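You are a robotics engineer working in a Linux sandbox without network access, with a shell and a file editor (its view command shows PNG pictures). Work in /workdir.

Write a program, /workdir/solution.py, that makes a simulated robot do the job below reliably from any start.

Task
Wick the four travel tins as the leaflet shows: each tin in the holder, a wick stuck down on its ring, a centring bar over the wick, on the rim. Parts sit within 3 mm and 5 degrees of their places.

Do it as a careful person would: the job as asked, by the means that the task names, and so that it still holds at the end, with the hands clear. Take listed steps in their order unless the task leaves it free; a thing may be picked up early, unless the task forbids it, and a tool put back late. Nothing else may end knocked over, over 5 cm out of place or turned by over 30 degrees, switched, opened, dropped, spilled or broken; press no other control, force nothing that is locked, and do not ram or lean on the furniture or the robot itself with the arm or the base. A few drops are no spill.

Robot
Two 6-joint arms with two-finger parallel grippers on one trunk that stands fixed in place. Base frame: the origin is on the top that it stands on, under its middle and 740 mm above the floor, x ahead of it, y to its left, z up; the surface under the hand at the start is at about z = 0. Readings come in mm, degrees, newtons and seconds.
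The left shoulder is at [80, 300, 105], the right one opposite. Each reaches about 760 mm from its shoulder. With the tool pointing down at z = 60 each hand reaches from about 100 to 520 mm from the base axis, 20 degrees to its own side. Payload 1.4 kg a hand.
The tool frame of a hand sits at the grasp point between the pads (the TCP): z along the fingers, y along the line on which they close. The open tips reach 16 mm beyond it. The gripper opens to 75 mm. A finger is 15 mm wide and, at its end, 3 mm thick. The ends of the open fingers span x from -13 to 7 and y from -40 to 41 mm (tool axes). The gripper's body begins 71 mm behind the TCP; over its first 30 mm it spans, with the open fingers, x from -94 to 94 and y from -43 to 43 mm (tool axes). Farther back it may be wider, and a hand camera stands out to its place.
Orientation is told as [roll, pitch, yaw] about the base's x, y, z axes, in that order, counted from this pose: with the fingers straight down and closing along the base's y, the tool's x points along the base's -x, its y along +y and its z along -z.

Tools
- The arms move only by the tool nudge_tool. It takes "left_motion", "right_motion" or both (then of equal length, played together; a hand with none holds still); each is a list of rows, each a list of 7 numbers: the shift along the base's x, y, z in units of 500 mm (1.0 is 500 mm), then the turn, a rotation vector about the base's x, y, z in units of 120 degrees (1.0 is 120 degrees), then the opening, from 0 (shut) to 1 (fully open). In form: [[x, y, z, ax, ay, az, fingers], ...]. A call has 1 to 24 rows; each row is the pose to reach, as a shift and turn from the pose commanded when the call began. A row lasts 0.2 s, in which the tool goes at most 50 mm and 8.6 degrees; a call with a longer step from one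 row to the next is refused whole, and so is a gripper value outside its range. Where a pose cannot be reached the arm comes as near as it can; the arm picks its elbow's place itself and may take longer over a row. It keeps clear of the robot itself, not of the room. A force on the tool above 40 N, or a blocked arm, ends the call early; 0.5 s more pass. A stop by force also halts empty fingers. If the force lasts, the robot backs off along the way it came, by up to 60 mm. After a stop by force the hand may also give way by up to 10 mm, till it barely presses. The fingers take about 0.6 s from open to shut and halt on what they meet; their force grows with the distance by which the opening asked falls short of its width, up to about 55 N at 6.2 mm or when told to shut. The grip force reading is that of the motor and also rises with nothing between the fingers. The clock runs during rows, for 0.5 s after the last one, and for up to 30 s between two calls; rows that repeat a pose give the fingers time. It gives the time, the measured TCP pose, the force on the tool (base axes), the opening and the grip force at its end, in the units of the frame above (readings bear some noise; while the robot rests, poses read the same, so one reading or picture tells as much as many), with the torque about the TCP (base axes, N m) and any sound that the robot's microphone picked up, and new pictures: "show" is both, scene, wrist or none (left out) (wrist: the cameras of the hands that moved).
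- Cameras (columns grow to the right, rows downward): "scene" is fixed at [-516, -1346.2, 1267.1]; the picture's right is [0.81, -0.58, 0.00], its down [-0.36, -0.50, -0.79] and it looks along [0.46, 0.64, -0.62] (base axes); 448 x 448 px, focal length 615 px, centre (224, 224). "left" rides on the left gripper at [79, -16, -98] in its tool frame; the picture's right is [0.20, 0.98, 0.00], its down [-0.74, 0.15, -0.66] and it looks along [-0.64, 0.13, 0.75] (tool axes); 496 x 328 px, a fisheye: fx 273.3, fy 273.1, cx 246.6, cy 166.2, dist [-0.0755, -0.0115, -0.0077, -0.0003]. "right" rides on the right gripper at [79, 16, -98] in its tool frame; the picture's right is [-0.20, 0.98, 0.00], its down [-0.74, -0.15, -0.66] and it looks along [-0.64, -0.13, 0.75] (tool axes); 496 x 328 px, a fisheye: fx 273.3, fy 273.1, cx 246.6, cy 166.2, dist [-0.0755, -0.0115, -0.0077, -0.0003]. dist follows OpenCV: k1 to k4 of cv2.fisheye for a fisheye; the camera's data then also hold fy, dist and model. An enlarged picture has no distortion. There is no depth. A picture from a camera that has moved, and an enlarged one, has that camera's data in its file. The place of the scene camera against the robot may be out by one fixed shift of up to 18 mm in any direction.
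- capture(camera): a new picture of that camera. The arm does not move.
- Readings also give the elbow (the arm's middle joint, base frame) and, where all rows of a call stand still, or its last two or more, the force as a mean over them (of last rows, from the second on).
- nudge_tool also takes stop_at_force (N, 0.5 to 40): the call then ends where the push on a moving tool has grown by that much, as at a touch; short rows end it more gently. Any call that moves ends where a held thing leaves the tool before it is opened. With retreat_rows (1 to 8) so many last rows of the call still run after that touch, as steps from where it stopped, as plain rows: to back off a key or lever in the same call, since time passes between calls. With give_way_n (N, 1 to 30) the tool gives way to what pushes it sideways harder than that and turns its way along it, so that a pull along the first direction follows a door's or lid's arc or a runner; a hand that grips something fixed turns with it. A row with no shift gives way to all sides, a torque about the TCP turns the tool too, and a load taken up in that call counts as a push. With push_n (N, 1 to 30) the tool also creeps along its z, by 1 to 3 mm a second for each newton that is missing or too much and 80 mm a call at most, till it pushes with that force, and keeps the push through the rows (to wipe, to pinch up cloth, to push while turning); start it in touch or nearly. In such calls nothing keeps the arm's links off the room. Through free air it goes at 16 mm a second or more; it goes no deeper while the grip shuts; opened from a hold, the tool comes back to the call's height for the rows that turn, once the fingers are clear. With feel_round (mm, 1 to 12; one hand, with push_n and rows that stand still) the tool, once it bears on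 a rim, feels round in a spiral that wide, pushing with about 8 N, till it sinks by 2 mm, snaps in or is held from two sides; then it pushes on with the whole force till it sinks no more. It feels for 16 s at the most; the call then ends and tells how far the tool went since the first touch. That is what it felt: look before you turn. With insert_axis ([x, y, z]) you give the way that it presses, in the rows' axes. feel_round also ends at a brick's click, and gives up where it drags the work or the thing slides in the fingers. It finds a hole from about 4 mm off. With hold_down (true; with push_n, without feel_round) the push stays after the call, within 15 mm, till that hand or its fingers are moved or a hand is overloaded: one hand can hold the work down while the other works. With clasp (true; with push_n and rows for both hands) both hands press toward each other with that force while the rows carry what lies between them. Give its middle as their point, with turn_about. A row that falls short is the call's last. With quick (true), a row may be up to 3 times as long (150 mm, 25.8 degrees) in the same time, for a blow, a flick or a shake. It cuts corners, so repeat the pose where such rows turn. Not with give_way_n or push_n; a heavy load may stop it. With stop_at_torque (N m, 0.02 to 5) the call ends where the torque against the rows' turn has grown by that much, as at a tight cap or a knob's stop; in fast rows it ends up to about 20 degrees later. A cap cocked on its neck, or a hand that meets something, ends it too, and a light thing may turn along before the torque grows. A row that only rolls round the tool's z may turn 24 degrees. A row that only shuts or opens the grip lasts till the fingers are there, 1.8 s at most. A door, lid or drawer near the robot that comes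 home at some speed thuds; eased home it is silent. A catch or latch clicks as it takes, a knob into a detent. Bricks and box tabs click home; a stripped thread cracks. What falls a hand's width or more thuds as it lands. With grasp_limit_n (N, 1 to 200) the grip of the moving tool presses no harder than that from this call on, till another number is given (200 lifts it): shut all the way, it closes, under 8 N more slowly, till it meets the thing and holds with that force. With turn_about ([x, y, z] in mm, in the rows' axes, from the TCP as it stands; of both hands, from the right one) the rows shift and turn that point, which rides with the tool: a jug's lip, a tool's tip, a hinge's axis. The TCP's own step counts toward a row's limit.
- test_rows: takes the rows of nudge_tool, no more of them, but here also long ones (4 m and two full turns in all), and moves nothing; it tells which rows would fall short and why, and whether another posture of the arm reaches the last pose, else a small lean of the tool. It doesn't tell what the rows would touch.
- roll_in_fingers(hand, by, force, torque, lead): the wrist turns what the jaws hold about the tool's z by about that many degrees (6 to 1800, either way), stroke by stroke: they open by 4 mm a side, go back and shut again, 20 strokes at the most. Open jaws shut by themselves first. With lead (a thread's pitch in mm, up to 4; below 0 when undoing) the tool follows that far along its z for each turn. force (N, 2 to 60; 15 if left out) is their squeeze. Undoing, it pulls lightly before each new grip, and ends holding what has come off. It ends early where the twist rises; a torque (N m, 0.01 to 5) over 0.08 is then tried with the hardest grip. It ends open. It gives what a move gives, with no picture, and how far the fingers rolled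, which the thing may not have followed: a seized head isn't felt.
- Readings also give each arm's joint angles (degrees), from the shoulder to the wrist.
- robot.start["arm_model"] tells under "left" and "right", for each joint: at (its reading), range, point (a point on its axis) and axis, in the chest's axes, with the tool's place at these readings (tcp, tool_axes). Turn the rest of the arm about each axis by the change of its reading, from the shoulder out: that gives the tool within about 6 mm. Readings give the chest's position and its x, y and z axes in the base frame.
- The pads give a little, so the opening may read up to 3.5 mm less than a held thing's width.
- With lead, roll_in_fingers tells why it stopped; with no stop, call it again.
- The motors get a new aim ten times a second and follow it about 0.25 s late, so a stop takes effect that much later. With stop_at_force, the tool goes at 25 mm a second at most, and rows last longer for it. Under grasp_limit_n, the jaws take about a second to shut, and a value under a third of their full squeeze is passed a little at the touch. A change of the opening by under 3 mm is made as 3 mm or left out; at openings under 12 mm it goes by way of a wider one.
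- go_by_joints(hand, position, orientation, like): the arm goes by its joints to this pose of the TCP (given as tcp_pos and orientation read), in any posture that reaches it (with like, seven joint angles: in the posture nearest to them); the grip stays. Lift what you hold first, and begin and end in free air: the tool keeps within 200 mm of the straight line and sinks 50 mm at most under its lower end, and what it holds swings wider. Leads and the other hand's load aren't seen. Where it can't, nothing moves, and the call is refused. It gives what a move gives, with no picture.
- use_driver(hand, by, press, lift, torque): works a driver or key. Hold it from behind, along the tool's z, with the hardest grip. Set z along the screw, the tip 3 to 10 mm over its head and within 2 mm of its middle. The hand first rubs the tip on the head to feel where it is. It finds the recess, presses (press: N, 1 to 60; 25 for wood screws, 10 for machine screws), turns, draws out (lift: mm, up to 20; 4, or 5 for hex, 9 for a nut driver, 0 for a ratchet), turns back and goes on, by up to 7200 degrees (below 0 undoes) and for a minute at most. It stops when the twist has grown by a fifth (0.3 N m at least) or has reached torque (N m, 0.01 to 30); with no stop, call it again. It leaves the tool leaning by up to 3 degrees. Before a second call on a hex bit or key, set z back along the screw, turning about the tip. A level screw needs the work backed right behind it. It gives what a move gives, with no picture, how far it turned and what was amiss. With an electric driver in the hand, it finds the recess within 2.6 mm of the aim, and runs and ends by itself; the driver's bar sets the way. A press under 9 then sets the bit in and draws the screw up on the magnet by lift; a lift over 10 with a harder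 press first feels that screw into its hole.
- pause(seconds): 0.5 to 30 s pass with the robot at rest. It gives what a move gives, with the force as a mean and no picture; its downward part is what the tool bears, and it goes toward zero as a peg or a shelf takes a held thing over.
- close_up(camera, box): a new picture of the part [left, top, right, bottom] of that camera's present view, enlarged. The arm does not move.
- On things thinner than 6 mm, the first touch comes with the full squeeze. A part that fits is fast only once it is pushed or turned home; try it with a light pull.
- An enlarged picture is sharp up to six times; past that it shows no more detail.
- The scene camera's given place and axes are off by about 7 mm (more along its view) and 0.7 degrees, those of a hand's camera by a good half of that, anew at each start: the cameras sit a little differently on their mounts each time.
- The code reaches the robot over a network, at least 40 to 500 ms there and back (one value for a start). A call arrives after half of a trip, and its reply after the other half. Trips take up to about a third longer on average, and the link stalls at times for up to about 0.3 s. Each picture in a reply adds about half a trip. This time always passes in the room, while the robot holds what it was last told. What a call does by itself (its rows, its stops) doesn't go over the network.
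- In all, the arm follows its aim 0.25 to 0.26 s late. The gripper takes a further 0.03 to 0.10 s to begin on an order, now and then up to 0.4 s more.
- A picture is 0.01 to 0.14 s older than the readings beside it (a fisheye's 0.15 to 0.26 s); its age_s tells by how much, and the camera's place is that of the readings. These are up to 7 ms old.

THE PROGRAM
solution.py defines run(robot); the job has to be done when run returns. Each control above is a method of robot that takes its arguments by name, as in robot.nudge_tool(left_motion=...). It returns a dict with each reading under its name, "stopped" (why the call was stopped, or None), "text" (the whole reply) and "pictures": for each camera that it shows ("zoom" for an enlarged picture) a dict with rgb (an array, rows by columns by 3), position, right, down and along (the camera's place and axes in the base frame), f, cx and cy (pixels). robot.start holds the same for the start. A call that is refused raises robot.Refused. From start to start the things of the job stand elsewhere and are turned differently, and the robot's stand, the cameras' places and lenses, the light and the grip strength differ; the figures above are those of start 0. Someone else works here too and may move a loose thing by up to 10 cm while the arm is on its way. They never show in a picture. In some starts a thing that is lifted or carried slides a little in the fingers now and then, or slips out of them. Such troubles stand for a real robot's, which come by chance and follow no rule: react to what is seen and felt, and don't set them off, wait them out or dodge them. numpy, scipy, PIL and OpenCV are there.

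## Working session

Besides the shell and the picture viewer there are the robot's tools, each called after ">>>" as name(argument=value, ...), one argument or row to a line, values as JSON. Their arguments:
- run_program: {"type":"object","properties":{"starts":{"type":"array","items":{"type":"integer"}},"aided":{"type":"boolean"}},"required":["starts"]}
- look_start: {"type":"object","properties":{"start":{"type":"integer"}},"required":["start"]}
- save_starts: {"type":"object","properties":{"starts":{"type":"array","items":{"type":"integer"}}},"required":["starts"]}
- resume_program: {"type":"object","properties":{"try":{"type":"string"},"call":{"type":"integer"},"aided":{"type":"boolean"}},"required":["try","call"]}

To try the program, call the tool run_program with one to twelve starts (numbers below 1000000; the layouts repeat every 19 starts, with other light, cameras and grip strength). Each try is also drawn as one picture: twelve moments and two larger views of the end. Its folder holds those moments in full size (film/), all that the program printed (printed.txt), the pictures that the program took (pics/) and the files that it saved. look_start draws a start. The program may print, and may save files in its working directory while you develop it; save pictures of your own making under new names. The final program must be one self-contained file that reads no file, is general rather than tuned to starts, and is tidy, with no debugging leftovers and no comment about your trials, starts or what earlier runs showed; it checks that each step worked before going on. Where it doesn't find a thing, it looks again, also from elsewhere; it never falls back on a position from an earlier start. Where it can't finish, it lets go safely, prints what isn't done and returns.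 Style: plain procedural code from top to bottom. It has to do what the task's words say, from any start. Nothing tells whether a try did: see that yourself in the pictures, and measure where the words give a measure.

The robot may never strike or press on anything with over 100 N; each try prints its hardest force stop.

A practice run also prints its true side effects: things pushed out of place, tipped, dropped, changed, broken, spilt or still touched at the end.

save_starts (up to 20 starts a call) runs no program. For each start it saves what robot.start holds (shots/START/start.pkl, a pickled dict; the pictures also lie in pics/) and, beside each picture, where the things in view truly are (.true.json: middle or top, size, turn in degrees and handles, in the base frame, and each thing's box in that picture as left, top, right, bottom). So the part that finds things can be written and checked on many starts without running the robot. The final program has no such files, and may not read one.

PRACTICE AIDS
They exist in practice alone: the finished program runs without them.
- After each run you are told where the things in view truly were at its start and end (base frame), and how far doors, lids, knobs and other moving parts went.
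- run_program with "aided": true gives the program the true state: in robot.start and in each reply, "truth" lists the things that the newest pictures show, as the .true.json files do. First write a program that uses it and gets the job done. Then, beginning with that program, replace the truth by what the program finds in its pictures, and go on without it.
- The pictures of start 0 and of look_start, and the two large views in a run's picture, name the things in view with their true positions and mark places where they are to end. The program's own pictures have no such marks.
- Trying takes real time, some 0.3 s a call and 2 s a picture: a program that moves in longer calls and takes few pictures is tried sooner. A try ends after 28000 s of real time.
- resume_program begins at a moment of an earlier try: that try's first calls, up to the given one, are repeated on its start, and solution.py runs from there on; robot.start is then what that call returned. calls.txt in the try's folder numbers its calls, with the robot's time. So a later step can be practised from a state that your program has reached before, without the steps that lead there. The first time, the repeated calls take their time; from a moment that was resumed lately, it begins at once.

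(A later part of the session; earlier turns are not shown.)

```bash
cd /workdir/dev; ls; cat an2.py; cat var6.py; ls /workdir; ls /workdir/tries 2>/dev/null | tail -20
```

```text
Tscene4.npy
an.py
an2.py
audit.py
build.sh
build_audit.sh
build_cyc.sh
build_final.sh
build_hook.sh
c1.py
c10.py
c11.py
c12.py
c13.py
c14.py
c15.py
c16.py
c17.py
c18.py
c19.py
c2.py
c20.py
c21.py
c22.py
c23.py
c24.py
c25.py
c3.py
c4.py
c5.py
c6.py
c7.py
c8.py
c9.py
cal.pkl
chk159.png
chk_027_start154.png
chk_027_start159.png
comp_10_left.npy
comp_10_right.npy
comp_1_left.npy
comp_1_right.npy
comp_4_left.npy
comp_4_right.npy
cyc.py
dbg.py
e1.py
e2.py
e3.py
ed.py
explib.py
f1.py
f10.py
f11.py
f12.py
f13.py
f2.py
f3.py
f4.py
f5.py
f6.py
f7.py
f8.py
f9.py
g0.py
g1.py
g2.py
geo.py
hook.py
hook_data.py
hook_knock.py
kin.py
kinpart.py
m.png
m1.py
m2.py
m3.py
m4.py
m5.py
m6.py
m7.py
m8.py
m9.py
mont.py
off.py
old
p1_base.py
p2_edges.py
p3_find.py
p4_measure.py
p4_tumbled.py
p5_plan.py
p6_steps.py
r1.py
r2.py
rec.sh
show.py
su.py
sub.py
tr.py
truth.py
unused.py
v1
v2
v3
v4
v5
v6
v7
var1.py
var2.py
var3.py
var4.py
var5.py
var6.py
w1.py
x0.py
x1.py
x2.py
import json,pickle,sys,glob,numpy as np
from scipy.spatial.transform import Rotation as R
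from scipy.stats import mannwhitneyu
rows=[]
for d in sorted(sum((glob.glob('../runs/'+a+'_*') for a in sys.argv[1:]),[])):
    D=pickle.load(open(d+'/log.pkl','rb')); L=D['log']; prev={}
    for t in json.load(open(d+'/trials.json')):
        b=t['t1']; 
        if None in b[:2] or t['v']=='N': continue
        ok=abs(b[1]-b[0])<2; calls=[(n,ar,r) for n,ar,r in L[t['n0']:t['n1']] if n=='nudge_tool']
        h='left' if 'left_motion' in calls[-1][1] else 'right'
        js=[i for i,c in enumerate(calls) if c[2][h+'_opening']<6]
        if not js: continue
        j=max(js); p,q,c0=calls[j][2],calls[j+1][2],calls[0][2]
        Rt=R.from_euler('xyz',p[h+'_orientation'],degrees=True); yaw=R.from_euler('z',p[h+'_orientation'][2],degrees=True).inv()
        F=yaw.apply(p[h+'_wrist_force']); T=yaw.apply(p[h+'_ft_torque']); rel=yaw.apply(np.array(q[h+'_tcp_pos'])-p[h+'_tcp_pos']); mv=yaw.apply(np.array(p[h+'_tcp_pos'])-c0[h+'_tcp_pos'])
        si=[r for r in D['recs'] if r['tag']=='sits' and r['kind']=='wick' and t['n0']<r['n']<=t['n1']][-1]; e=yaw.apply(si['args'][1]); ln=yaw.apply(np.degrees(si['pose'][:3,2]))
        dr=np.array(p[h+'_orientation'])-c0[h+'_orientation']; dr2=np.array(q[h+'_orientation'])-p[h+'_orientation']
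        f=dict(ok=ok,v=ord(t['v'][0]),d=t.get('d',0),S=int(d[-3:]),res=b[1]-b[0],off=np.hypot(*e[:2]),Fz=F[2],ff=p[h+'_finger_force'],op=p[h+'_opening'],left=h=='left',prev=prev.get(t['index'],0.5),k=t['k'],index=t['index'],relz=rel[2],mvz=mv[2])
        for nm,v in dict(F=F,T=T,rel=rel,mv=mv,e=e,ln=ln,dr=dr,dr2=dr2).items():
            for i,a in enumerate('xy'): f[nm+a]=v[i]; f['|'+nm+a]=abs(v[i])
        rows.append(f); prev[t['index']]=ok
ok=np.array([r['ok'] for r in rows]); print(ok.sum(),len(ok))
res=[]
for k in rows[0]:
    x=np.array([r[k] for r in rows],float); res.append((mannwhitneyu(x[ok],x[~ok]).pvalue,k,np.percentile(x[ok],[25,50,75]).round(2),np.percentile(x[~ok],[25,50,75]).round(2)))
for r in sorted(res,key=lambda r:r[0])[1:9]: print('%.4f'%r[0],*r[1:])
pickle.dump(rows,open('/tmp/rows.pkl','wb'))
NTRIALS=26
def choose(k): return dict(v='V',d=round(_rng.uniform(1,4.5),1)) if _rng.random()<0.5 else dict(v='W',d=round(_rng.uniform(1.9,2.9),2))
def method(hand,w,place,tool,index):
    v=VAR['v']
    def ramp(depth,n,**k): play(hand,[shifted(read_pose(hand),[0,0,-z]) for z in [*np.linspace(0,depth,n+1)[1:],depth,depth,depth]],**k)
    if v=='V':
        ARMS[hand]['opening']=0; play(hand,[read_pose(hand)]*6,grasp_limit_n=4); ramp(VAR['d'],5)
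    else:
        ARMS[hand]['opening']=VAR['d']/75; play(hand,[read_pose(hand)]*6,grasp_limit_n=200); ramp(7,10)
    set_fingers(hand,24)
dev
pics
runs
shots
solution.py
start0
```

```bash
cd /workdir/dev; cat p6_steps.py
```

```text
# ---------------------------------------------------------------- looking over the table

# Poses about an arm's base: distance, angle towards the other arm, height, turn of the tool and its tilt.
OUTLOOKS = [(230, -45, 170, 85, 0), (200, -70, 170, 0, 2), (200, -35, 170, 0, 2), (200, 0, 170, 0, 2), (200, 30, 170, 0, 2),
            (210, 55, 170, 15, 2), (230, 45, 170, -85, 0), *((330, angle, 210, 0, 18) for angle in (60, 35, 10, -15, -40, -65))]
DRAWN_BACK, PARKED = (240, -20, 180, 0, 5), (240, -60, 180, 0, 5)
MOST_FAILURES = 10


def about_base(hand, distance, angle, height, turned, tilt):
    side = 1 if hand == "right" else -1
    return tool_pose(base_of(hand) + turn([0, 0, side * angle]) @ [distance, 0, height], side * (angle + turned), tilt)


def park(hand):
    if not ARMS[hand]["parked"]:
        travel(hand, about_base(hand, *PARKED))
        ARMS[hand]["parked"] = True


def survey():
    """Look over the whole table with both hands, learn the arms' errors from the holder, and find the parts."""
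    views = {hand: [] for hand in HANDS}
    for hand in HANDS:
        move(hand, about_base(hand, *DRAWN_BACK))
    for hand in HANDS:
        set_fingers(hand, 75)
        for outlook in [*OUTLOOKS, PARKED]:
            swing(hand, posture(hand, about_base(hand, *outlook))[0][0])
            if outlook != PARKED:
                views[hand].append(look(hand))
        ARMS[hand]["parked"] = True
        find_fingertips(hand, views[hand])
        calibrate(hand)
        learn_table_colour(hand, views[hand])
    every = views["left"] + views["right"]
    for view in every:
        update_camera(view)
    holders = spot_holder(every)
    if not holders:
        raise Setback("the holder was not found")
    WORLD["holder"] = holders[0][1] @ frame(rotation=turn([0, 0, -90]))
    points = apply(WORLD["holder"], np.vstack([edge[0] for edge in holder_edges()]))

    def shown(view):
        places = project(view, points)
        visible = in_picture(view, places) & (sample(colour_classes(view)[..., SEEN], places) > 0)
        return (visible * 300 / np.linalg.norm(points - view["camera"][:3, 3], axis=1)).sum()

    for view in sorted(every, key=shown, reverse=True):
        if shown(view) > 30:
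            sight_holder(view)
    if not all(ARMS[hand]["views"] for hand in HANDS):
        raise Setback("the holder's edges were not made out")
    for view in every:
        update_camera(view)
    plates = spot_plate(every)
    if not plates:
        raise Setback("the wicks' plate was not found")
    WORLD["plate"] = plates[0][1]
    for kind in KINDS:
        take_stock(kind, every)
    map_clutter(every)


def ground(places):
    """The height of what a loose thing stands on at each place."""
    blocks = np.array(blocks_of([]))
    return np.maximum(0, np.where(distances(places * [1, 1, 0], blocks) <= 0, blocks[:, -1], 0).max(-1))


def loose(kind):
    return [thing for thing in WORLD["things"] if thing["kind"] == kind and thing["pocket"] is None]


def new_thing(kind, pose):
    level = ground(pose[:3, 3])
    return {"kind": kind, "pose": upright(pose, level), "level": level, "pocket": None,
            "astray": False, "fallen": False, "stuck": False, "failures": 0, "mendings": 0}


def in_stock(kind):
    return sum(thing["kind"] == kind for thing in WORLD["things"])


def take_stock(kind, views):
    """Note the upright things of a kind that the views show and that are not yet known."""
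    for _, pose in KINDS[kind]["spot"](views):
        if in_stock(kind) < 4 and all(np.linalg.norm((thing["pose"] - pose)[:2, 3]) > 30 for thing in others() if thing["kind"] == kind):
            WORLD["things"].append(new_thing(kind, pose))


def look_from(hand, outlooks, body=None):
    """Pictures from these poses, enlarged ones if a body of points is given."""
    park(HANDS[hand == "left"])
    set_fingers(hand, 75)
    views = []
    for outlook in outlooks:
        try:
            travel(hand, outlook)
        except Setback as setback:
            print(f"Leaving out a view: {setback}.")
            continue
        views.append(look(hand) if body is None else look_closer(hand, body))
    if len(views) < 2:
        raise Setback("a place cannot be seen from enough sides")
    return views


def examine(thing, guess):
    """Look closely from all sides for a thing that seems to lie so. Notes it and tells so, if it is there."""
    kind = thing["kind"]
    middle = apply(guess, middle_of(kind))
    views = look_from(*outlooks_round(middle), middle + cylinder(50, -20, 20))
    pose, score = find_lying(views, kind, middle, 30)
    if kind == "tin":
        pose = max(pose, pose @ frame([0, 0, TIN_HEIGHT], turn([180, 0, 0])), key=lambda pose: openness(views, pose))
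    lean, pitch = np.degrees([np.arccos(min(pose[2, 2], 1)), np.arcsin(abs(pose[2, 0]))])
    note("examined", kind, score, pose[:3, 3], lean, pitch, dict(kind=kind, pose=pose, count=len(views)))
    if score < 50:
        return False
    thing.update(pose=pose, stuck=False, fallen=lean > 18 or (pitch if kind == "bar" else lean) > 6)
    if not thing["fallen"]:
        floor = ground(pose[:3, 3])
        thing["level"] = floor if abs(pose[2, 3] - floor) < 5 else pose[2, 3]
        for index in waiting(kind):
            miss = apply(inverse(seat(kind, index)), pose[:3, 3])
            if np.hypot(*miss[:2]) < (23 if kind == "wick" else 5) and abs(miss[2]) < 5:
                thing.update(pocket=index, level=KINDS[kind]["seat"], off=np.inf)
        thing["pose"] = upright(pose, thing["level"])
    WORLD["things"].append(thing)
    return True


def search_table(kind):
    """Look all over the table for the missing things of a kind."""
    views = [view for hand in HANDS for view in look_from(hand, [about_base(hand, *outlook) for outlook in OUTLOOKS])]
    take_stock(kind, views)
    if in_stock(kind) < 4:
        sightings = []
        for place in np.array(list(product((130, 390), range(-650, 651, 260), [0]))):
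            nearest = sorted(views, key=lambda view: np.linalg.norm(on_level(view, [view["cx"], 0.6 * view["cy"]], 0) - place))
            sightings.append(find_lying(nearest[:4], kind, place, 150))
        for pose, score in sorted(sightings, key=lambda sighting: -sighting[1])[:3]:
            if in_stock(kind) < 4 and score > 20:
                examine(new_thing(kind, pose), pose)


# ---------------------------------------------------------------- taking and putting down

def size_up(hand, thing):
    """Measure a thing that stands in front of the hand, and learn from its height. Tells whether it is there."""
    guess = upright(thing["pose"], thing["level"])
    for _ in range(2):
        view = look_closer(hand, np.vstack(bodies_of(dict(thing, pose=guess))), 16)
        pose, share = measure(view, thing["kind"], guess, (5, 5, 3.5, 0.6, 0.6, 6))
        note("size_up", share, difference(pose, guess))
        if share < 0.55:
            return False
        if np.linalg.norm(pose[:3, 3] - guess[:3, 3]) < 7:
            break
        middle = np.vstack(bodies_of(dict(thing, pose=pose))).mean(0)
        levelled = seen_at(view["camera"][:3, 3], middle[None], middle[2] - pose[2, 3] + thing["level"])[0]
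        guess = upright(shifted(pose, levelled - middle), thing["level"])
    seen = inverse(view["camera"]) @ pose
    learn_from(view, np.array([0, 0, guess[2, 3] - pose[2, 3], 0, 0, 0]), np.diag([1e5, 1e5, 3, 1e5, 1e5, 1e5]))
    thing["pose"] = view["camera"] @ seen
    return True


def close_on(hand, thing):
    """Shut the fingers on a thing, which they draw to their middle."""
    set_fingers(hand, 0, grasp_limit_n=30)
    if not grips(hand, thing):
        raise Setback(f"the fingers missed the {thing['kind']}")
    grip = inverse(true_pose(hand)) @ thing["pose"]
    thing["grip"] = grip if thing["fallen"] else nudged(grip, np.array([0, -grip[1, 3], 0, -np.degrees(grip[1, 2]), 0, 0]))
    thing.update(pocket=None, stuck=False)
    ARMS[hand]["held"] = thing


def approach(hand, opening, tool):
    """Bring the open hand near to a pose for taking a thing, with the other hand out of the way."""
    park(HANDS[hand == "left"])
    set_fingers(hand, opening)
    travel(hand, backed_off(tool))


def take(hand, thing, turned, tilt):
    """Bring the fingers round a thing, measuring it on the way, and shut them."""
    kind = thing["kind"]
    ARMS[hand]["tried"][kind].append(grip_pose(kind, thing["pose"], turned, tilt))
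    approach(hand, KINDS[kind]["opening"], ARMS[hand]["tried"][kind][-1])
    there = size_up(hand, thing)
    for _ in range(2):
        goal = grip_pose(kind, thing["pose"], turned, tilt)
        if not there or posture(hand, np.array([goal, backed_off(goal, 40)]))[1].min() < 0:
            break
        settle(hand, backed_off(goal, 40), 3)
        move(hand, goal, stop_at_force=14)
        there = size_up(hand, thing)
        goal = grip_pose(kind, thing["pose"], turned, tilt)
        if there and np.linalg.norm(goal[:3, 3] - true_pose(hand)[:3, 3]) < 9:
            settle(hand, goal, 1.5)
            close_on(hand, thing)
            return
        move(hand, backed_off(true_pose(hand), 45))
    raise Setback(f"the {kind} is not where it was")


def lift(hand):
    tool = true_pose(hand)
    follow(hand, [reading_for(hand, pose) for pose in (shifted(tool, [0, 0, 10]), backed_off(tool, 30), backed_off(tool))])


def measure_held(view, thing):
    """Find how the thing sits in the fingers by now."""
    tool = view["camera"] @ inverse(ARMS[view["hand"]]["mount"])
    for sizes in ((1.5, 0.7, 2, 0.8, 1, 6), (5, 1, 6, 2, 10, 14)):
        pose, share = measure(view, thing["kind"], tool @ thing["grip"], sizes, pivot=tool)
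        note("held", share, difference(inverse(tool) @ pose, thing["grip"]))
        if share > 0.55:
            thing["pose"], thing["grip"] = pose, inverse(tool) @ pose
            return
    raise Setback(f"the {thing['kind']} is not seen in the fingers as it was taken")


def measure_tin(view, index, bodies):
    """The pose of the tin in a pocket, lined up with the holder, or None if it is not there."""
    guess = seat("tin", index)
    pose, share = measure(view, "tin", guess, (2.5, 2.5, 1.5, 0.5, 0.5, 0.1), bodies)
    note("tin", share, difference(pose, guess))
    return frame(pose[:3, 3], guess[:3, :3]) if share > 0.45 else None


def aim(hand, place, index, gap):
    """Bring the held thing to a gap above its place, as the hand's camera shows both. Gives the place as seen."""
    thing = ARMS[hand]["held"]
    kind = thing["kind"]
    for _ in range(3):
        points = np.vstack(bodies_of(thing))
        if index is not None and kind == "tin":
            holder = sight_holder(look(hand))
            note("holder", None if holder is None else difference(holder, WORLD["holder"]))
            place = place if holder is None else frame(seat(kind, index, holder)[:3, 3], place[:3, :3])
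        elif index is not None:
            points = np.vstack([points, *bodies_of(in_pocket(index)["tin"])])
        view = look_closer(hand, points)
        measure_held(view, thing)
        if index is not None and kind != "tin":
            tin = measure_tin(view, index, bodies_of(thing))
            if tin is not None:
                place = frame(apply(tin, [0, 0, KINDS[kind]["seat"] - POCKET_FLOOR]), place[:3, :3])
            elif gap == KINDS[kind]["gaps"][0]:
                in_pocket(index)["tin"].update(pocket=None, astray=True)
                raise Setback(f"no tin is seen under the {kind}")
        if KINDS[kind]["period"] < 180:
            place = upright(frame(place[:3, 3], thing["pose"][:3, :3]), place[2, 3])
        goal = shifted(place, [0, 0, gap]) @ inverse(thing["grip"])
        miss = difference(shifted(place, [0, 0, gap]), thing["pose"])
        note("aim", gap, miss, dict(kind=kind, pose=thing["pose"], place=place, camera=view["camera"]))
        settle(hand, goal, 2)
        if np.linalg.norm(miss) < 6:
            break
    return place


def lower(hand, place, gaps, force):
    """Ease the held thing down through these gaps, then on till it bears. Gives how far above the place it ends."""
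    thing = ARMS[hand]["held"]
    for gap in gaps:
        move(hand, shifted(place, [0, 0, gap]) @ inverse(thing["grip"]))
    note("crept", difference(thing["pose"], place))
    for beyond in (4, 6, 8):
        reply = move(hand, shifted(place, [0, 0, -beyond]) @ inverse(thing["grip"]), stop_at_force=force)
        height = thing["pose"][2, 3] - place[2, 3]
        note("lower", bool(reply["stopped"]), difference(thing["pose"], place), reply[hand + "_wrist_force"])
        if reply["stopped"] and (height < 3.5 or beyond > 4):
            break
    return height


def let_go(hand):
    thing, ARMS[hand]["held"] = ARMS[hand]["held"], None
    set_fingers(hand, KINDS[thing["kind"]]["opening"])
    move(hand, backed_off(true_pose(hand)))


def stick_down(hand):
    """Press the held wick's tab on. Tells whether the force showed that it bears."""
    for _ in range(4):
        force = play(hand, [shifted(read_pose(hand), [0, 0, -2])] * 3)[hand + "_wrist_force"]
        note("stick", force)
        if force[2] > 7:
            return True
    return False


def inspect(hand, thing, index):
    """Look whether a thing is in a pocket in front of the hand. If so, note it there, and what share of the tolerance it is off."""
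    kind = thing["kind"]
    place = seat(kind, index)
    if kind == "tin":
        holder = sight_holder(look(hand))
        place = place if holder is None else seat(kind, index, holder)
    near = np.linalg.norm(thing["pose"][:3, 3] - place[:3, 3]) < 8
    thing["pose"] = upright(thing["pose"] if near else place, place[2, 3])
    view = look_closer(hand, np.vstack([*bodies_of(thing), apply(seat("tin", index), KINDS["tin"]["bodies"][0])]))
    if kind != "tin":
        tin = measure_tin(view, index, bodies_of(thing))
        place = place if tin is None else shifted(tin, [0, 0, KINDS[kind]["seat"] - POCKET_FLOOR])
    for doubt, angle in [(2, 0), (4, 0), *((2, angle) for angle in range(20, KINDS[kind]["period"], 20))]:
        guess = upright(thing["pose"], place[2, 3]) @ frame(rotation=turn([0, 0, angle]))
        pose, share = measure(view, kind, guess, (doubt, doubt, 1.5 if kind == "tin" else 0.3, 2, 2, 6))
        miss = apply(inverse(place), pose[:3, 3])
        lean = np.degrees(np.arccos(min(1, pose[:3, 2] @ place[:3, 2])))
        twist = wrap(bearing(pose[:, 0]) - bearing(place[:, 0]), 180) if kind == "bar" else 0
        note("sits", share, miss, lean, twist, dict(kind=kind, pose=pose, place=place, camera=view["camera"]))
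        if share > 0.55:
            off = max(np.hypot(*miss[:2]) / 3, abs(miss[2]) / 5, lean / 5, abs(twist) / 5)
            thing.update(pose=pose, pocket=index, level=KINDS[kind]["seat"], off=off, place=place)
            if kind == "bar" and not is_threaded(view, pose):
                in_pocket(index)["wick"].update(pocket=None, astray=True)
            return True
    thing["pocket"] = None
    return False


def bring_over(hand, index):
    """Carry the held thing to its pocket, and line it up high above its place."""
    thing = ARMS[hand]["held"]
    high = KINDS[thing["kind"]]["gaps"][0]
    place = best_putting(hand, seat(thing["kind"], index), index, high)
    travel(hand, shifted(place, [0, 0, high]) @ inverse(thing["grip"]))
    return aim(hand, place, index, high)


def put_in(hand, place, index):
    """Put the held thing in its place in a pocket, from above it."""
    thing = ARMS[hand]["held"]
    kind = thing["kind"]
    _, low, entry = KINDS[kind]["gaps"]
    if kind == "bar":
        in_pocket(index)["wick"].update(stuck=False, mendings=0)
    for _ in range(4):
        move(hand, shifted(place, [0, 0, low]) @ inverse(thing["grip"]), stop_at_force=8)
        place = aim(hand, place, index, low)
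        if lower(hand, place, range(low - 2, entry - 1, -2), 8) < 4 or kind == "wick":
            thing["stuck"] = kind == "wick" and stick_down(hand)
            let_go(hand)
            if not inspect(hand, thing, index):
                raise Setback(f"the {kind} is not seen in its place")
            return
    if kind == "bar":
        in_pocket(index)["wick"]["astray"] = True
    raise Setback(f"the {kind} does not go into its place")


def put_down(hand, pose):
    """Set the held thing down at a pose outside the pockets."""
    thing = ARMS[hand]["held"]
    place = best_putting(hand, pose, None, 50)
    travel(hand, shifted(place, [0, 0, 50]) @ inverse(thing["grip"]))
    lower(hand, aim(hand, place, None, 12), [], 5)
    thing["level"] = pose[2, 3]
    let_go(hand)


def transfer(hand, thing, turned, tilt, pose, index):
    """Take a thing and put it in a pocket, or without one at a pose on the table."""
    inside = thing["pocket"] is not None
    thing["astray"] = True
    take(hand, thing, turned, tilt)
    if not inside:
        lift(hand)
    if index is None:
        put_down(hand, pose)
    else:
        put_in(hand, best_putting(hand, pose, index, 0) if inside else bring_over(hand, index), index)
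    thing["astray"] = False


def press_home(hand, wick, turned, tilt, place, index):
    """Take a wick above its bar and press it down, with its tab shifted to the ring's middle if it stands off."""
    wick["astray"] = True
    tool = grip_pose("wick", wick["pose"], turned, tilt)
    ARMS[hand]["tried"]["wick"].append(tool)
    approach(hand, KINDS["wick"]["opening"], tool)
    for back in (40, 0):
        if not inspect(hand, wick, index):
            raise Setback("the wick is not seen under its bar")
        place = upright(wick["place"] @ frame(rotation=turn([0, 0, bearing(wick["pose"][:, 0]) - bearing(wick["place"][:, 0])])), wick["place"][2, 3])
        tool = frame(grip_pose("wick", place, turned, tilt)[:3, 3], tool[:3, :3])
        settle(hand, backed_off(tool, back), 3 if back else 1)
        if back:
            move(hand, tool, stop_at_force=14)
    close_on(hand, wick)
    held = true_pose(hand) @ wick["grip"]
    note("press", difference(held, place), dict(kind="wick", pose=held, place=place))
    if np.linalg.norm(difference(held, place) * [1, 1, 0, 1, 1, 0]) > 1.5:
        lower(hand, place, (4, 4, 2), 8)
    else:
        lower(hand, held, (), 8)
    wick["stuck"] = stick_down(hand)
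    let_go(hand)
    for thing in (wick, *bar_over("wick", place)):
        thing["astray"] = not inspect(hand, thing, index)


def set_down(hand):
    """Let the held thing go on bare table, a wick from just above it so that it does not stick."""
    tool = best_release(hand)
    note("release", tool[:3, 3], (tool @ ARMS[hand]["held"]["grip"])[:3, 2].round(2).tolist(), tool[2, :3].round(2).tolist())
    travel(hand, shifted(tool, [0, 0, 50]))
    settle(hand, shifted(tool, [0, 0, 14]), 2)
    move(hand, shifted(tool, [0, 0, 7 if ARMS[hand]["held"]["kind"] == "wick" else 1]), stop_at_force=6)
    let_go(hand)


def stand_up(thing, hand, opening, tool):
    """Take a fallen thing and set it down nearer to upright."""
    kind = thing["kind"]
    thing["astray"] = True
    ARMS[hand]["tried"][kind].append(tool)
    approach(hand, opening, tool)
    settle(hand, backed_off(tool, 40), 3)
    shift = level_shift(look_closer(hand, np.vstack(bodies_of(thing)), 16), thing)
    thing["pose"], tool = shifted(thing["pose"], shift), shifted(tool, shift)
    settle(hand, backed_off(tool, 25), 1.5)
    if not move(hand, shifted(tool, [0, 0, -1]), stop_at_force=10)["stopped"]:
        settle(hand, shifted(tool, [0, 0, -1]), 2)
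    note("reached", difference(true_pose(hand), tool))
    if np.linalg.norm((true_pose(hand) - tool)[:3, 3]) > 8:
        move(hand, backed_off(true_pose(hand), 40))
        raise Setback(f"the fingers do not get round the {kind}")
    close_on(hand, thing)
    outward = unit(apply(tool, [0, 0, 10]) - apply(thing["pose"], middle_of(kind))) * (thing["pose"][2, 2] > 0.3)
    for step in (15 * unit(outward + [0, 0, 1.5]), [0, 0, 45]):
        move(hand, shifted(true_pose(hand), step), 15)
    set_down(hand)


# ---------------------------------------------------------------- the job

def free_hands():
    """Set down what is held, and draw the fingers back from the work."""
    for hand in HANDS:
        thing = ARMS[hand]["held"]
        if thing and bar_over(thing["kind"], thing["pose"]):
            let_go(hand)
        elif thing:
            kind = thing["kind"]
            rise = KINDS[kind]["seat"] + KINDS[kind]["gaps"][0] - thing["pose"][2, 3]
            move(hand, shifted(true_pose(hand), [0, 0, max(rise, 0)]))
            set_down(hand)
        elif ARMS[hand]["opening"] == 0:
            set_fingers(hand, min(75, WORLD["now"][hand + "_opening"] + 30))
            move(hand, backed_off(true_pose(hand), 30))


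def waiting(kind):
    """The pockets whose turn it is for this kind of thing."""
    before = list(KINDS)[:list(KINDS).index(kind)]
    return [index for index in range(4) if kind not in in_pocket(index) and all(each in in_pocket(index) for each in before)]


def find_again(thing):
    """Look for a thing that went astray or may have been hit, first in a pocket that it was over, then round about."""
    kind, place = thing["kind"], thing["pose"][:3, 3]
    thing.update(pocket=None, astray=False, fallen=False, failures=thing["failures"] + 1)
    WORLD["things"] = others(thing)
    for index in (index for index in waiting(kind) if np.linalg.norm((pocket(index) - place)[:2]) < 45):
        if plan := plan_mending(dict(thing, pose=seat(kind, index), pocket=index)):
            hand, _, turned, tilt, pose, _ = plan
            approach(hand, KINDS[kind]["opening"], grip_pose(kind, pose, turned, tilt))
            if inspect(hand, thing, index) and thing["off"] < 2:
                WORLD["things"].append(thing)
                return
    thing["pocket"] = None
    examine(thing, find_lying(look_from(*outlooks_round(place)), kind, place, 150)[0])


def needs_mending(thing):
    if thing["pocket"] is None or thing["mendings"] > 3:
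        return False
    if thing["kind"] == "wick":
        return not thing["stuck"] or thing["off"] > (0.57 if thing["mendings"] < 3 else 0.8)
    return thing["off"] > (0.57 if thing["kind"] == "bar" and thing["mendings"] < 3 else 0.8)


def next_mending(things):
    for thing in filter(needs_mending, things):
        thing["mendings"] += 1
        if plan := plan_mending(thing):
            return plan
    return None


def next_plan(kind):
    if plan := next_mending(thing for thing in WORLD["things"] if thing["kind"] == kind and not bar_over(kind, thing["pose"])):
        return plan
    things = [thing for thing in loose(kind) if not thing["fallen"] and thing["failures"] < MOST_FAILURES]
    return plan_transfer(kind, things, waiting(kind)) if waiting(kind) and things else None


def next_step(searches):
    """Do what comes next in the leaflet's order, or look for its parts. Tells whether there was anything to do."""
    free_hands()
    for things in map(in_pocket, range(4)):
        if "bar" in things and "wick" not in things and (plan := plan_mending(things["bar"])):
            things["bar"]["astray"] = True
            take(*plan[:4])
            return True
    for thing in sorted(WORLD["things"], key=lambda thing: thing["pocket"] is None):
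        if thing["astray"]:
            find_again(thing)
    for kind in KINDS:
        for thing in (thing for thing in loose(kind) if thing["fallen"] and thing["failures"] < MOST_FAILURES):
            plan = plan_righting(thing)
            note("RIGHT", kind, plan and (*plan[:2], plan[2][:3, 3], plan[2][2, :3].round(2).tolist(), apply(inverse(thing["pose"]) @ plan[2], [0, 0, 10])))
            if plan:
                stand_up(thing, *plan)
                return True
        plan = next_plan(kind)
        if plan:
            note("PLAN", kind, plan[0], plan[1]["pose"][:2, 3], *plan[2:4], plan[4][:2, 3], plan[5])
            transfer(*plan)
            return True
        if waiting(kind) and in_stock(kind) < 4 and searches[kind] < 2:
            searches[kind] += 1
            search_table(kind)
            return True
    # Threading a bar can rock a tab loose, so at last each wick is pressed home once more.
    if plan := next_mending(thing for thing in WORLD["things"] if thing["kind"] == "wick"):
        note("PLAN", "press", plan[0], plan[1]["pose"][:2, 3], *plan[2:4], plan[4][:2, 3], plan[5])
        press_home(*plan)
    return bool(plan)


def withdraw():
    """Let go of whatever is held, and take the hands away."""
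    for _ in range(3):
        try:
            free_hands()
            for hand in HANDS:
                park(hand)
            return
        except Setback as setback:
            print(f"Trying again: {setback}.")


def report():
    faults = []
    for index in range(4):
        things = in_pocket(index)
        faults += [f"pocket {index + 1} has no {kind}" for kind in KINDS if kind not in things]
        faults += [f"the {kind} in pocket {index + 1} may be off its place" for kind in things if things[kind]["off"] > 1]
        if "wick" in things and not things["wick"]["stuck"]:
            faults.append(f"the wick in pocket {index + 1} may not be stuck down")
    print("Not done: " + "; ".join(faults) + "." if faults else "All four tins are wicked.")


def run(robot):
    WORLD.update(robot=robot, now=robot.start, things=[], plate=frame([0, 0, -1000]))
    for hand in HANDS:
        set_up_arm(hand)
    for _ in range(3):
        try:
            survey()
            break
        except Setback as setback:
            print(f"Trying again: {setback}.")
    else:
        print("Not done: the work place was not made out, and nothing was moved.")
        return
    note("STOCK", [len(loose(kind)) for kind in KINDS])
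    searches = dict.fromkeys(KINDS, 0)
    for _ in range(70):
        try:
            if not next_step(searches):
                break
        except Setback as setback:
            print(f"Trying again: {setback}.")
    withdraw()
    report()
```

```bash
cd /workdir/dev; export OMP_NUM_THREADS=1 OPENBLAS_NUM_THREADS=1; cat cyc.py; cat audit.py; ls ../runs/049_*; grep -c TRIAL ../runs/049_*/notes.txt; grep TRIAL ../runs/049_start160/notes.txt | head -3
```

```text
# dev only: press / tip test / put back, many times
import json as _json
_rng=np.random.default_rng(); VAR={}; last={}; lastv={}; _TRIALS=[]
def tip_test(index):
    th=in_pocket(index); pose=shifted(seat('tin',index),[0,0,8]); plans=[]
    for hand in HANDS:
        c=grip_costs(hand,'tin',pose,others(index=index),60)+np.square((TILTS-5)/5)
        plans+=[(c[t,k],hand,TURNS[t],TILTS[k]) for t in (0,12) for k in range(len(TILTS))]
    _,hand,turned,tilt=min(plans); tool=grip_pose('tin',pose,turned,tilt)
    park(HANDS[hand=='left']); set_fingers(hand,75); travel(hand,shifted(tool,[0,0,85]))
    sight_holder(look(hand)); settle(hand,shifted(tool,[0,0,40]),1); move(hand,tool,15); settle(hand,tool,0.8)
    tin=th['tin']; tin['pose']=seat('tin',index); ARMS[hand]['opening']=0; play(hand,[read_pose(hand)]*2,grasp_limit_n=20)
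    tin['grip']=inverse(true_pose(hand))@tin['pose']; ARMS[hand]['held']=tin; tin['pocket']=None
    WORLD['things']=[t for t in WORLD['things'] if t['pocket']!=index]
    move(hand,shifted(true_pose(hand),[0,0,20]),5); move(hand,shifted(true_pose(hand),[0,0,130]),20); back=read_angles(hand)
    def truth():
        T=call('capture',camera=hand)['truth']; p=tin['pose'][:3,3]
        near=[[t for t in T if n in t['name'] and np.linalg.norm(np.array(t['centre'])-p)<75] for n in ('travel tin','tabbed','centring')]
        return [v[0]['tilt'] if v else None for v in near]
    a=posture(hand,about_base(hand,270,-40,230,0,0))[0][0]; a[5]=0; a[3]-=tilt; swing(hand,a); res=[]
    C=np.array([[*a[:3],x,y,z] for x in range(-84,85,3) for y in range(10,171,4) for z in (-90,0,90)]); P=true_poses(hand,C,ARMS[hand]['errors'])@tin['grip']
    b=C[(abs(P[:,2,2]-np.cos(np.radians(62)))*3+abs(P[:,2,1])*5+abs(C-a).sum(1)/1000).argmin()]
    t0=truth(); swing(hand,b); t1=truth(); swing(hand,a); swing(hand,back)
    place=seat('tin',index); move(hand,shifted(place,[0,0,52])@inverse(tin['grip'])); 
    globals()['measure_held']=lambda *a: None
    try: put_in(hand,aim(hand,place,index,52),index)
    except Setback as s: note('TRIAL put',str(s)); tin['pocket']=index
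    globals()['measure_held']=_measure_held
    WORLD['things']+=[th['wick'],th['bar']]; th['bar']['pose']=seat('bar',index); inspect(hand,th['bar'],index)
    return t0,t1
_measure_held=measure_held
def cycle():
    keep=[in_pocket(i) for i in range(4)]
    for k in range(NTRIALS):
        index=k%4; th=keep[index]
        if len(th)<3: continue
        for i in range(4):
            for t in keep[i].values(): t['pocket']=i
        WORLD['things']=[t for e in keep for t in e.values()]
        try:
            VAR.clear(); VAR.update(choose(k)); n0=len(_LOG)
            if VAR['v']!='ctl':
                for h in HANDS: ARMS[h]['tried']['wick']=ARMS[h]['tried']['wick'][-1:]; ARMS[h]['tried']['tin']=[]
                w=th['wick']; w['pose']=seat('wick',index); hand,_,turned,tilt,place,_=plan_mending(w); tool=grip_pose('wick',place,turned,tilt)
                approach(hand,28,tool); pts=apply(seat('tin',index),cylinder(32,0,60))
                for back in (30,0):
                    tin=measure_tin(look_closer(hand,pts),index,[])
                    if tin is not None: place=shifted(tin,[0,0,TIN_FLOOR])
                    tool=grip_pose('wick',place,turned,tilt); settle(hand,backed_off(tool,back),1)
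                    if back: move(hand,tool)
                for side in ((5,0) if last.get(index,True) else (0,)):
                    settle(hand,tool@frame([0,side*np.sign(tool[0,1]),0]),0.7); set_fingers(hand,0,grasp_limit_n=30); set_fingers(hand,24)
                w['pose']=place; seen=inspect(hand,w,index); w['pocket']=index; n0=len(_LOG)
                note('press',difference(w['pose'],place),dict(kind='wick',pose=w['pose'],place=place))
                w['pose']=upright(w['pose'],place[2,3]); method(hand,w,place,tool,index)
                move(hand,backed_off(true_pose(hand)))
                for t in (w,th['bar']): inspect(hand,t,index); t['pocket']=index
            n1=len(_LOG); offs=[round(float(t['off']),2) for t in th.values()]
            t0,t1=tip_test(index); lastv[index]=VAR['v']; last[index]=None in t1[:2] or abs(t1[0]-t1[1])<3
            _TRIALS.append(dict(VAR,k=k,index=index,n0=n0,n1=n1,t0=t0,t1=t1,offs=offs)); note('TRIAL',str(_TRIALS[-1]))
            if th['bar']['off']>2.5: transfer(*plan_mending(th['bar']))
        except Setback as s:
            note('TRIAL FAIL',str(s)); pass
            try: free_hands()
            except Setback: pass
    _json.dump(_TRIALS,open('trials.json','w'),default=float)
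_next_mending=next_mending
def next_mending(things): return _next_mending(t for t in things if not bar_over(t['kind'],t['pose']))
def report(): cycle(); withdraw()


# dev only: tip each finished tin about its bar's long axis and read the true tilts
def audit():
    out=[]; _print('OFF',[[round(float(t['off']),1) for t in in_pocket(i).values()] for i in range(4)],'presses',sum('PLAN press' in n for n in _NOTES))
    for index in range(4):
        th=in_pocket(index)
        if 'wick' not in th: out.append('-'); continue
        try:
            pose=shifted(seat('tin',index),[0,0,8]); plans=[]
            for hand in HANDS:
                c=grip_costs(hand,'tin',pose,others(index=index),60)+np.square((TILTS-5)/5)
                plans+=[(c[t,k],hand,TURNS[t],TILTS[k]) for t in (0,12) for k in range(len(TILTS))]
            _,hand,turned,tilt=min(plans); tool=grip_pose('tin',pose,turned,tilt)
            park(HANDS[hand=='left']); set_fingers(hand,75); travel(hand,shifted(tool,[0,0,85]))
            sight_holder(look(hand)); settle(hand,shifted(tool,[0,0,40]),1); move(hand,tool,15); settle(hand,tool,0.8)
            tin=th['tin']; tin['pose']=seat('tin',index); ARMS[hand]['opening']=0; play(hand,[read_pose(hand)]*2,grasp_limit_n=20)
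            tin['grip']=inverse(true_pose(hand))@tin['pose']; ARMS[hand]['held']=tin
            WORLD['things']=[t for t in WORLD['things'] if t['pocket']!=index or t is tin]; tin['pocket']=None
            move(hand,shifted(true_pose(hand),[0,0,20]),5); move(hand,shifted(true_pose(hand),[0,0,110]),20)
            def truth():
                T=call('capture',camera=hand)['truth']; p=tin['pose'][:3,3]
                near={k:[t for t in T if n in t['name'] and np.linalg.norm(np.array(t['centre'])-p)<85] for k,n in (('tin','travel tin'),('wick','tabbed'),('bar','centring'))}
                return {k:v[0] if v else None for k,v in near.items()}
            a=posture(hand,about_base(hand,260,-55,200,0,0))[0][0]; a[5]=read_angles(hand)[5]; a[3]=np.clip(a[3]-tilt*np.cos(np.radians(a[5])),-85,85); swing(hand,a)
            t0=truth()
            C=np.array([[*a[:3],x,y,z] for x in range(-80,80,3) for y in range(60,121,6) for z in range(-110,111,10)]); P=true_poses(hand,C,ARMS[hand]['errors'])@tin['grip']
            cost=abs(P[:,2,2]-np.cos(np.radians(72)))*3+abs(P[:,2,0])*3+abs(C-a).sum(1)/2000; b=C[cost.argmin()]
            m=a.copy(); m[4:]=b[4:]; swing(hand,m); swing(hand,b); call('pause',seconds=1); t1=truth()
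            def show(t): return '/'.join('x' if v is None else str(v['tilt']) for v in t.values())
            d=None if not(t1['tin'] and t1['wick']) else round(float(np.linalg.norm(np.array(t1['tin']['centre'])-t1['wick']['centre'])))
            look_closer(hand,apply(tin['pose'],cylinder(40,0,95)))
            out.append('stuck' if d and d<33 and abs(t1['tin']['tilt']-t1['wick']['tilt'])<3 else f"{show(t1)} d{d}"); note('AUDIT',index,show(t0),show(t1),d)
            swing(hand,m); swing(hand,a); set_down(hand)
        except Setback as s:
            out.append(str(s)); 
            try: free_hands()
            except Setback: pass
    _print('AUDIT',' | '.join(out))
_report=report
def report():
    _report(); audit(); withdraw()
../runs/049_start160:
calls.txt
film
film.png
log.pkl
notes.txt
pics
printed.txt
solution.py

../runs/049_start163:
calls.txt
film
film.png
log.pkl
notes.txt
pics
printed.txt
solution.py
trials.json

../runs/049_start164:
calls.txt
film
film.png
log.pkl
notes.txt
pics
printed.txt
solution.py
trials.json

../runs/049_start167:
calls.txt
film
film.png
log.pkl
notes.txt
pics
printed.txt
solution.py
trials.json

../runs/049_start171:
calls.txt
film
film.png
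log.pkl
notes.txt
pics
printed.txt
solution.py

../runs/049_start173:
calls.txt
film
film.png
log.pkl
notes.txt
pics
printed.txt
solution.py
trials.json
../runs/049_start160/notes.txt:14
../runs/049_start163/notes.txt:27
../runs/049_start164/notes.txt:26
../runs/049_start167/notes.txt:29
../runs/049_start171/notes.txt:30
../runs/049_start173/notes.txt:26
458 v120 t625 TRIAL {'v': 'V', 'd': 4.0, 'k': 0, 'index': 0, 'n0': 419, 'n1': 425, 't0': [0, 0, 0], 't1': [62, 62, 62], 'offs': [0.2, 0.37, 0.43]}
518 v133 t699 TRIAL {'v': 'W', 'd': 2.86, 'k': 1, 'index': 1, 'n0': 478, 'n1': 484, 't0': [0, 0, 0], 't1': [62, 61, 62], 'offs': [0.2, 0.9, 0.64]}
573 v146 t770 TRIAL {'v': 'W', 'd': 2.63, 'k': 2, 'index': 2, 'n0': 534, 'n1': 540, 't0': [0, 1, 0], 't1': [62, 58, 62], 'offs': [0.52, 0.28, 0.27]}
```

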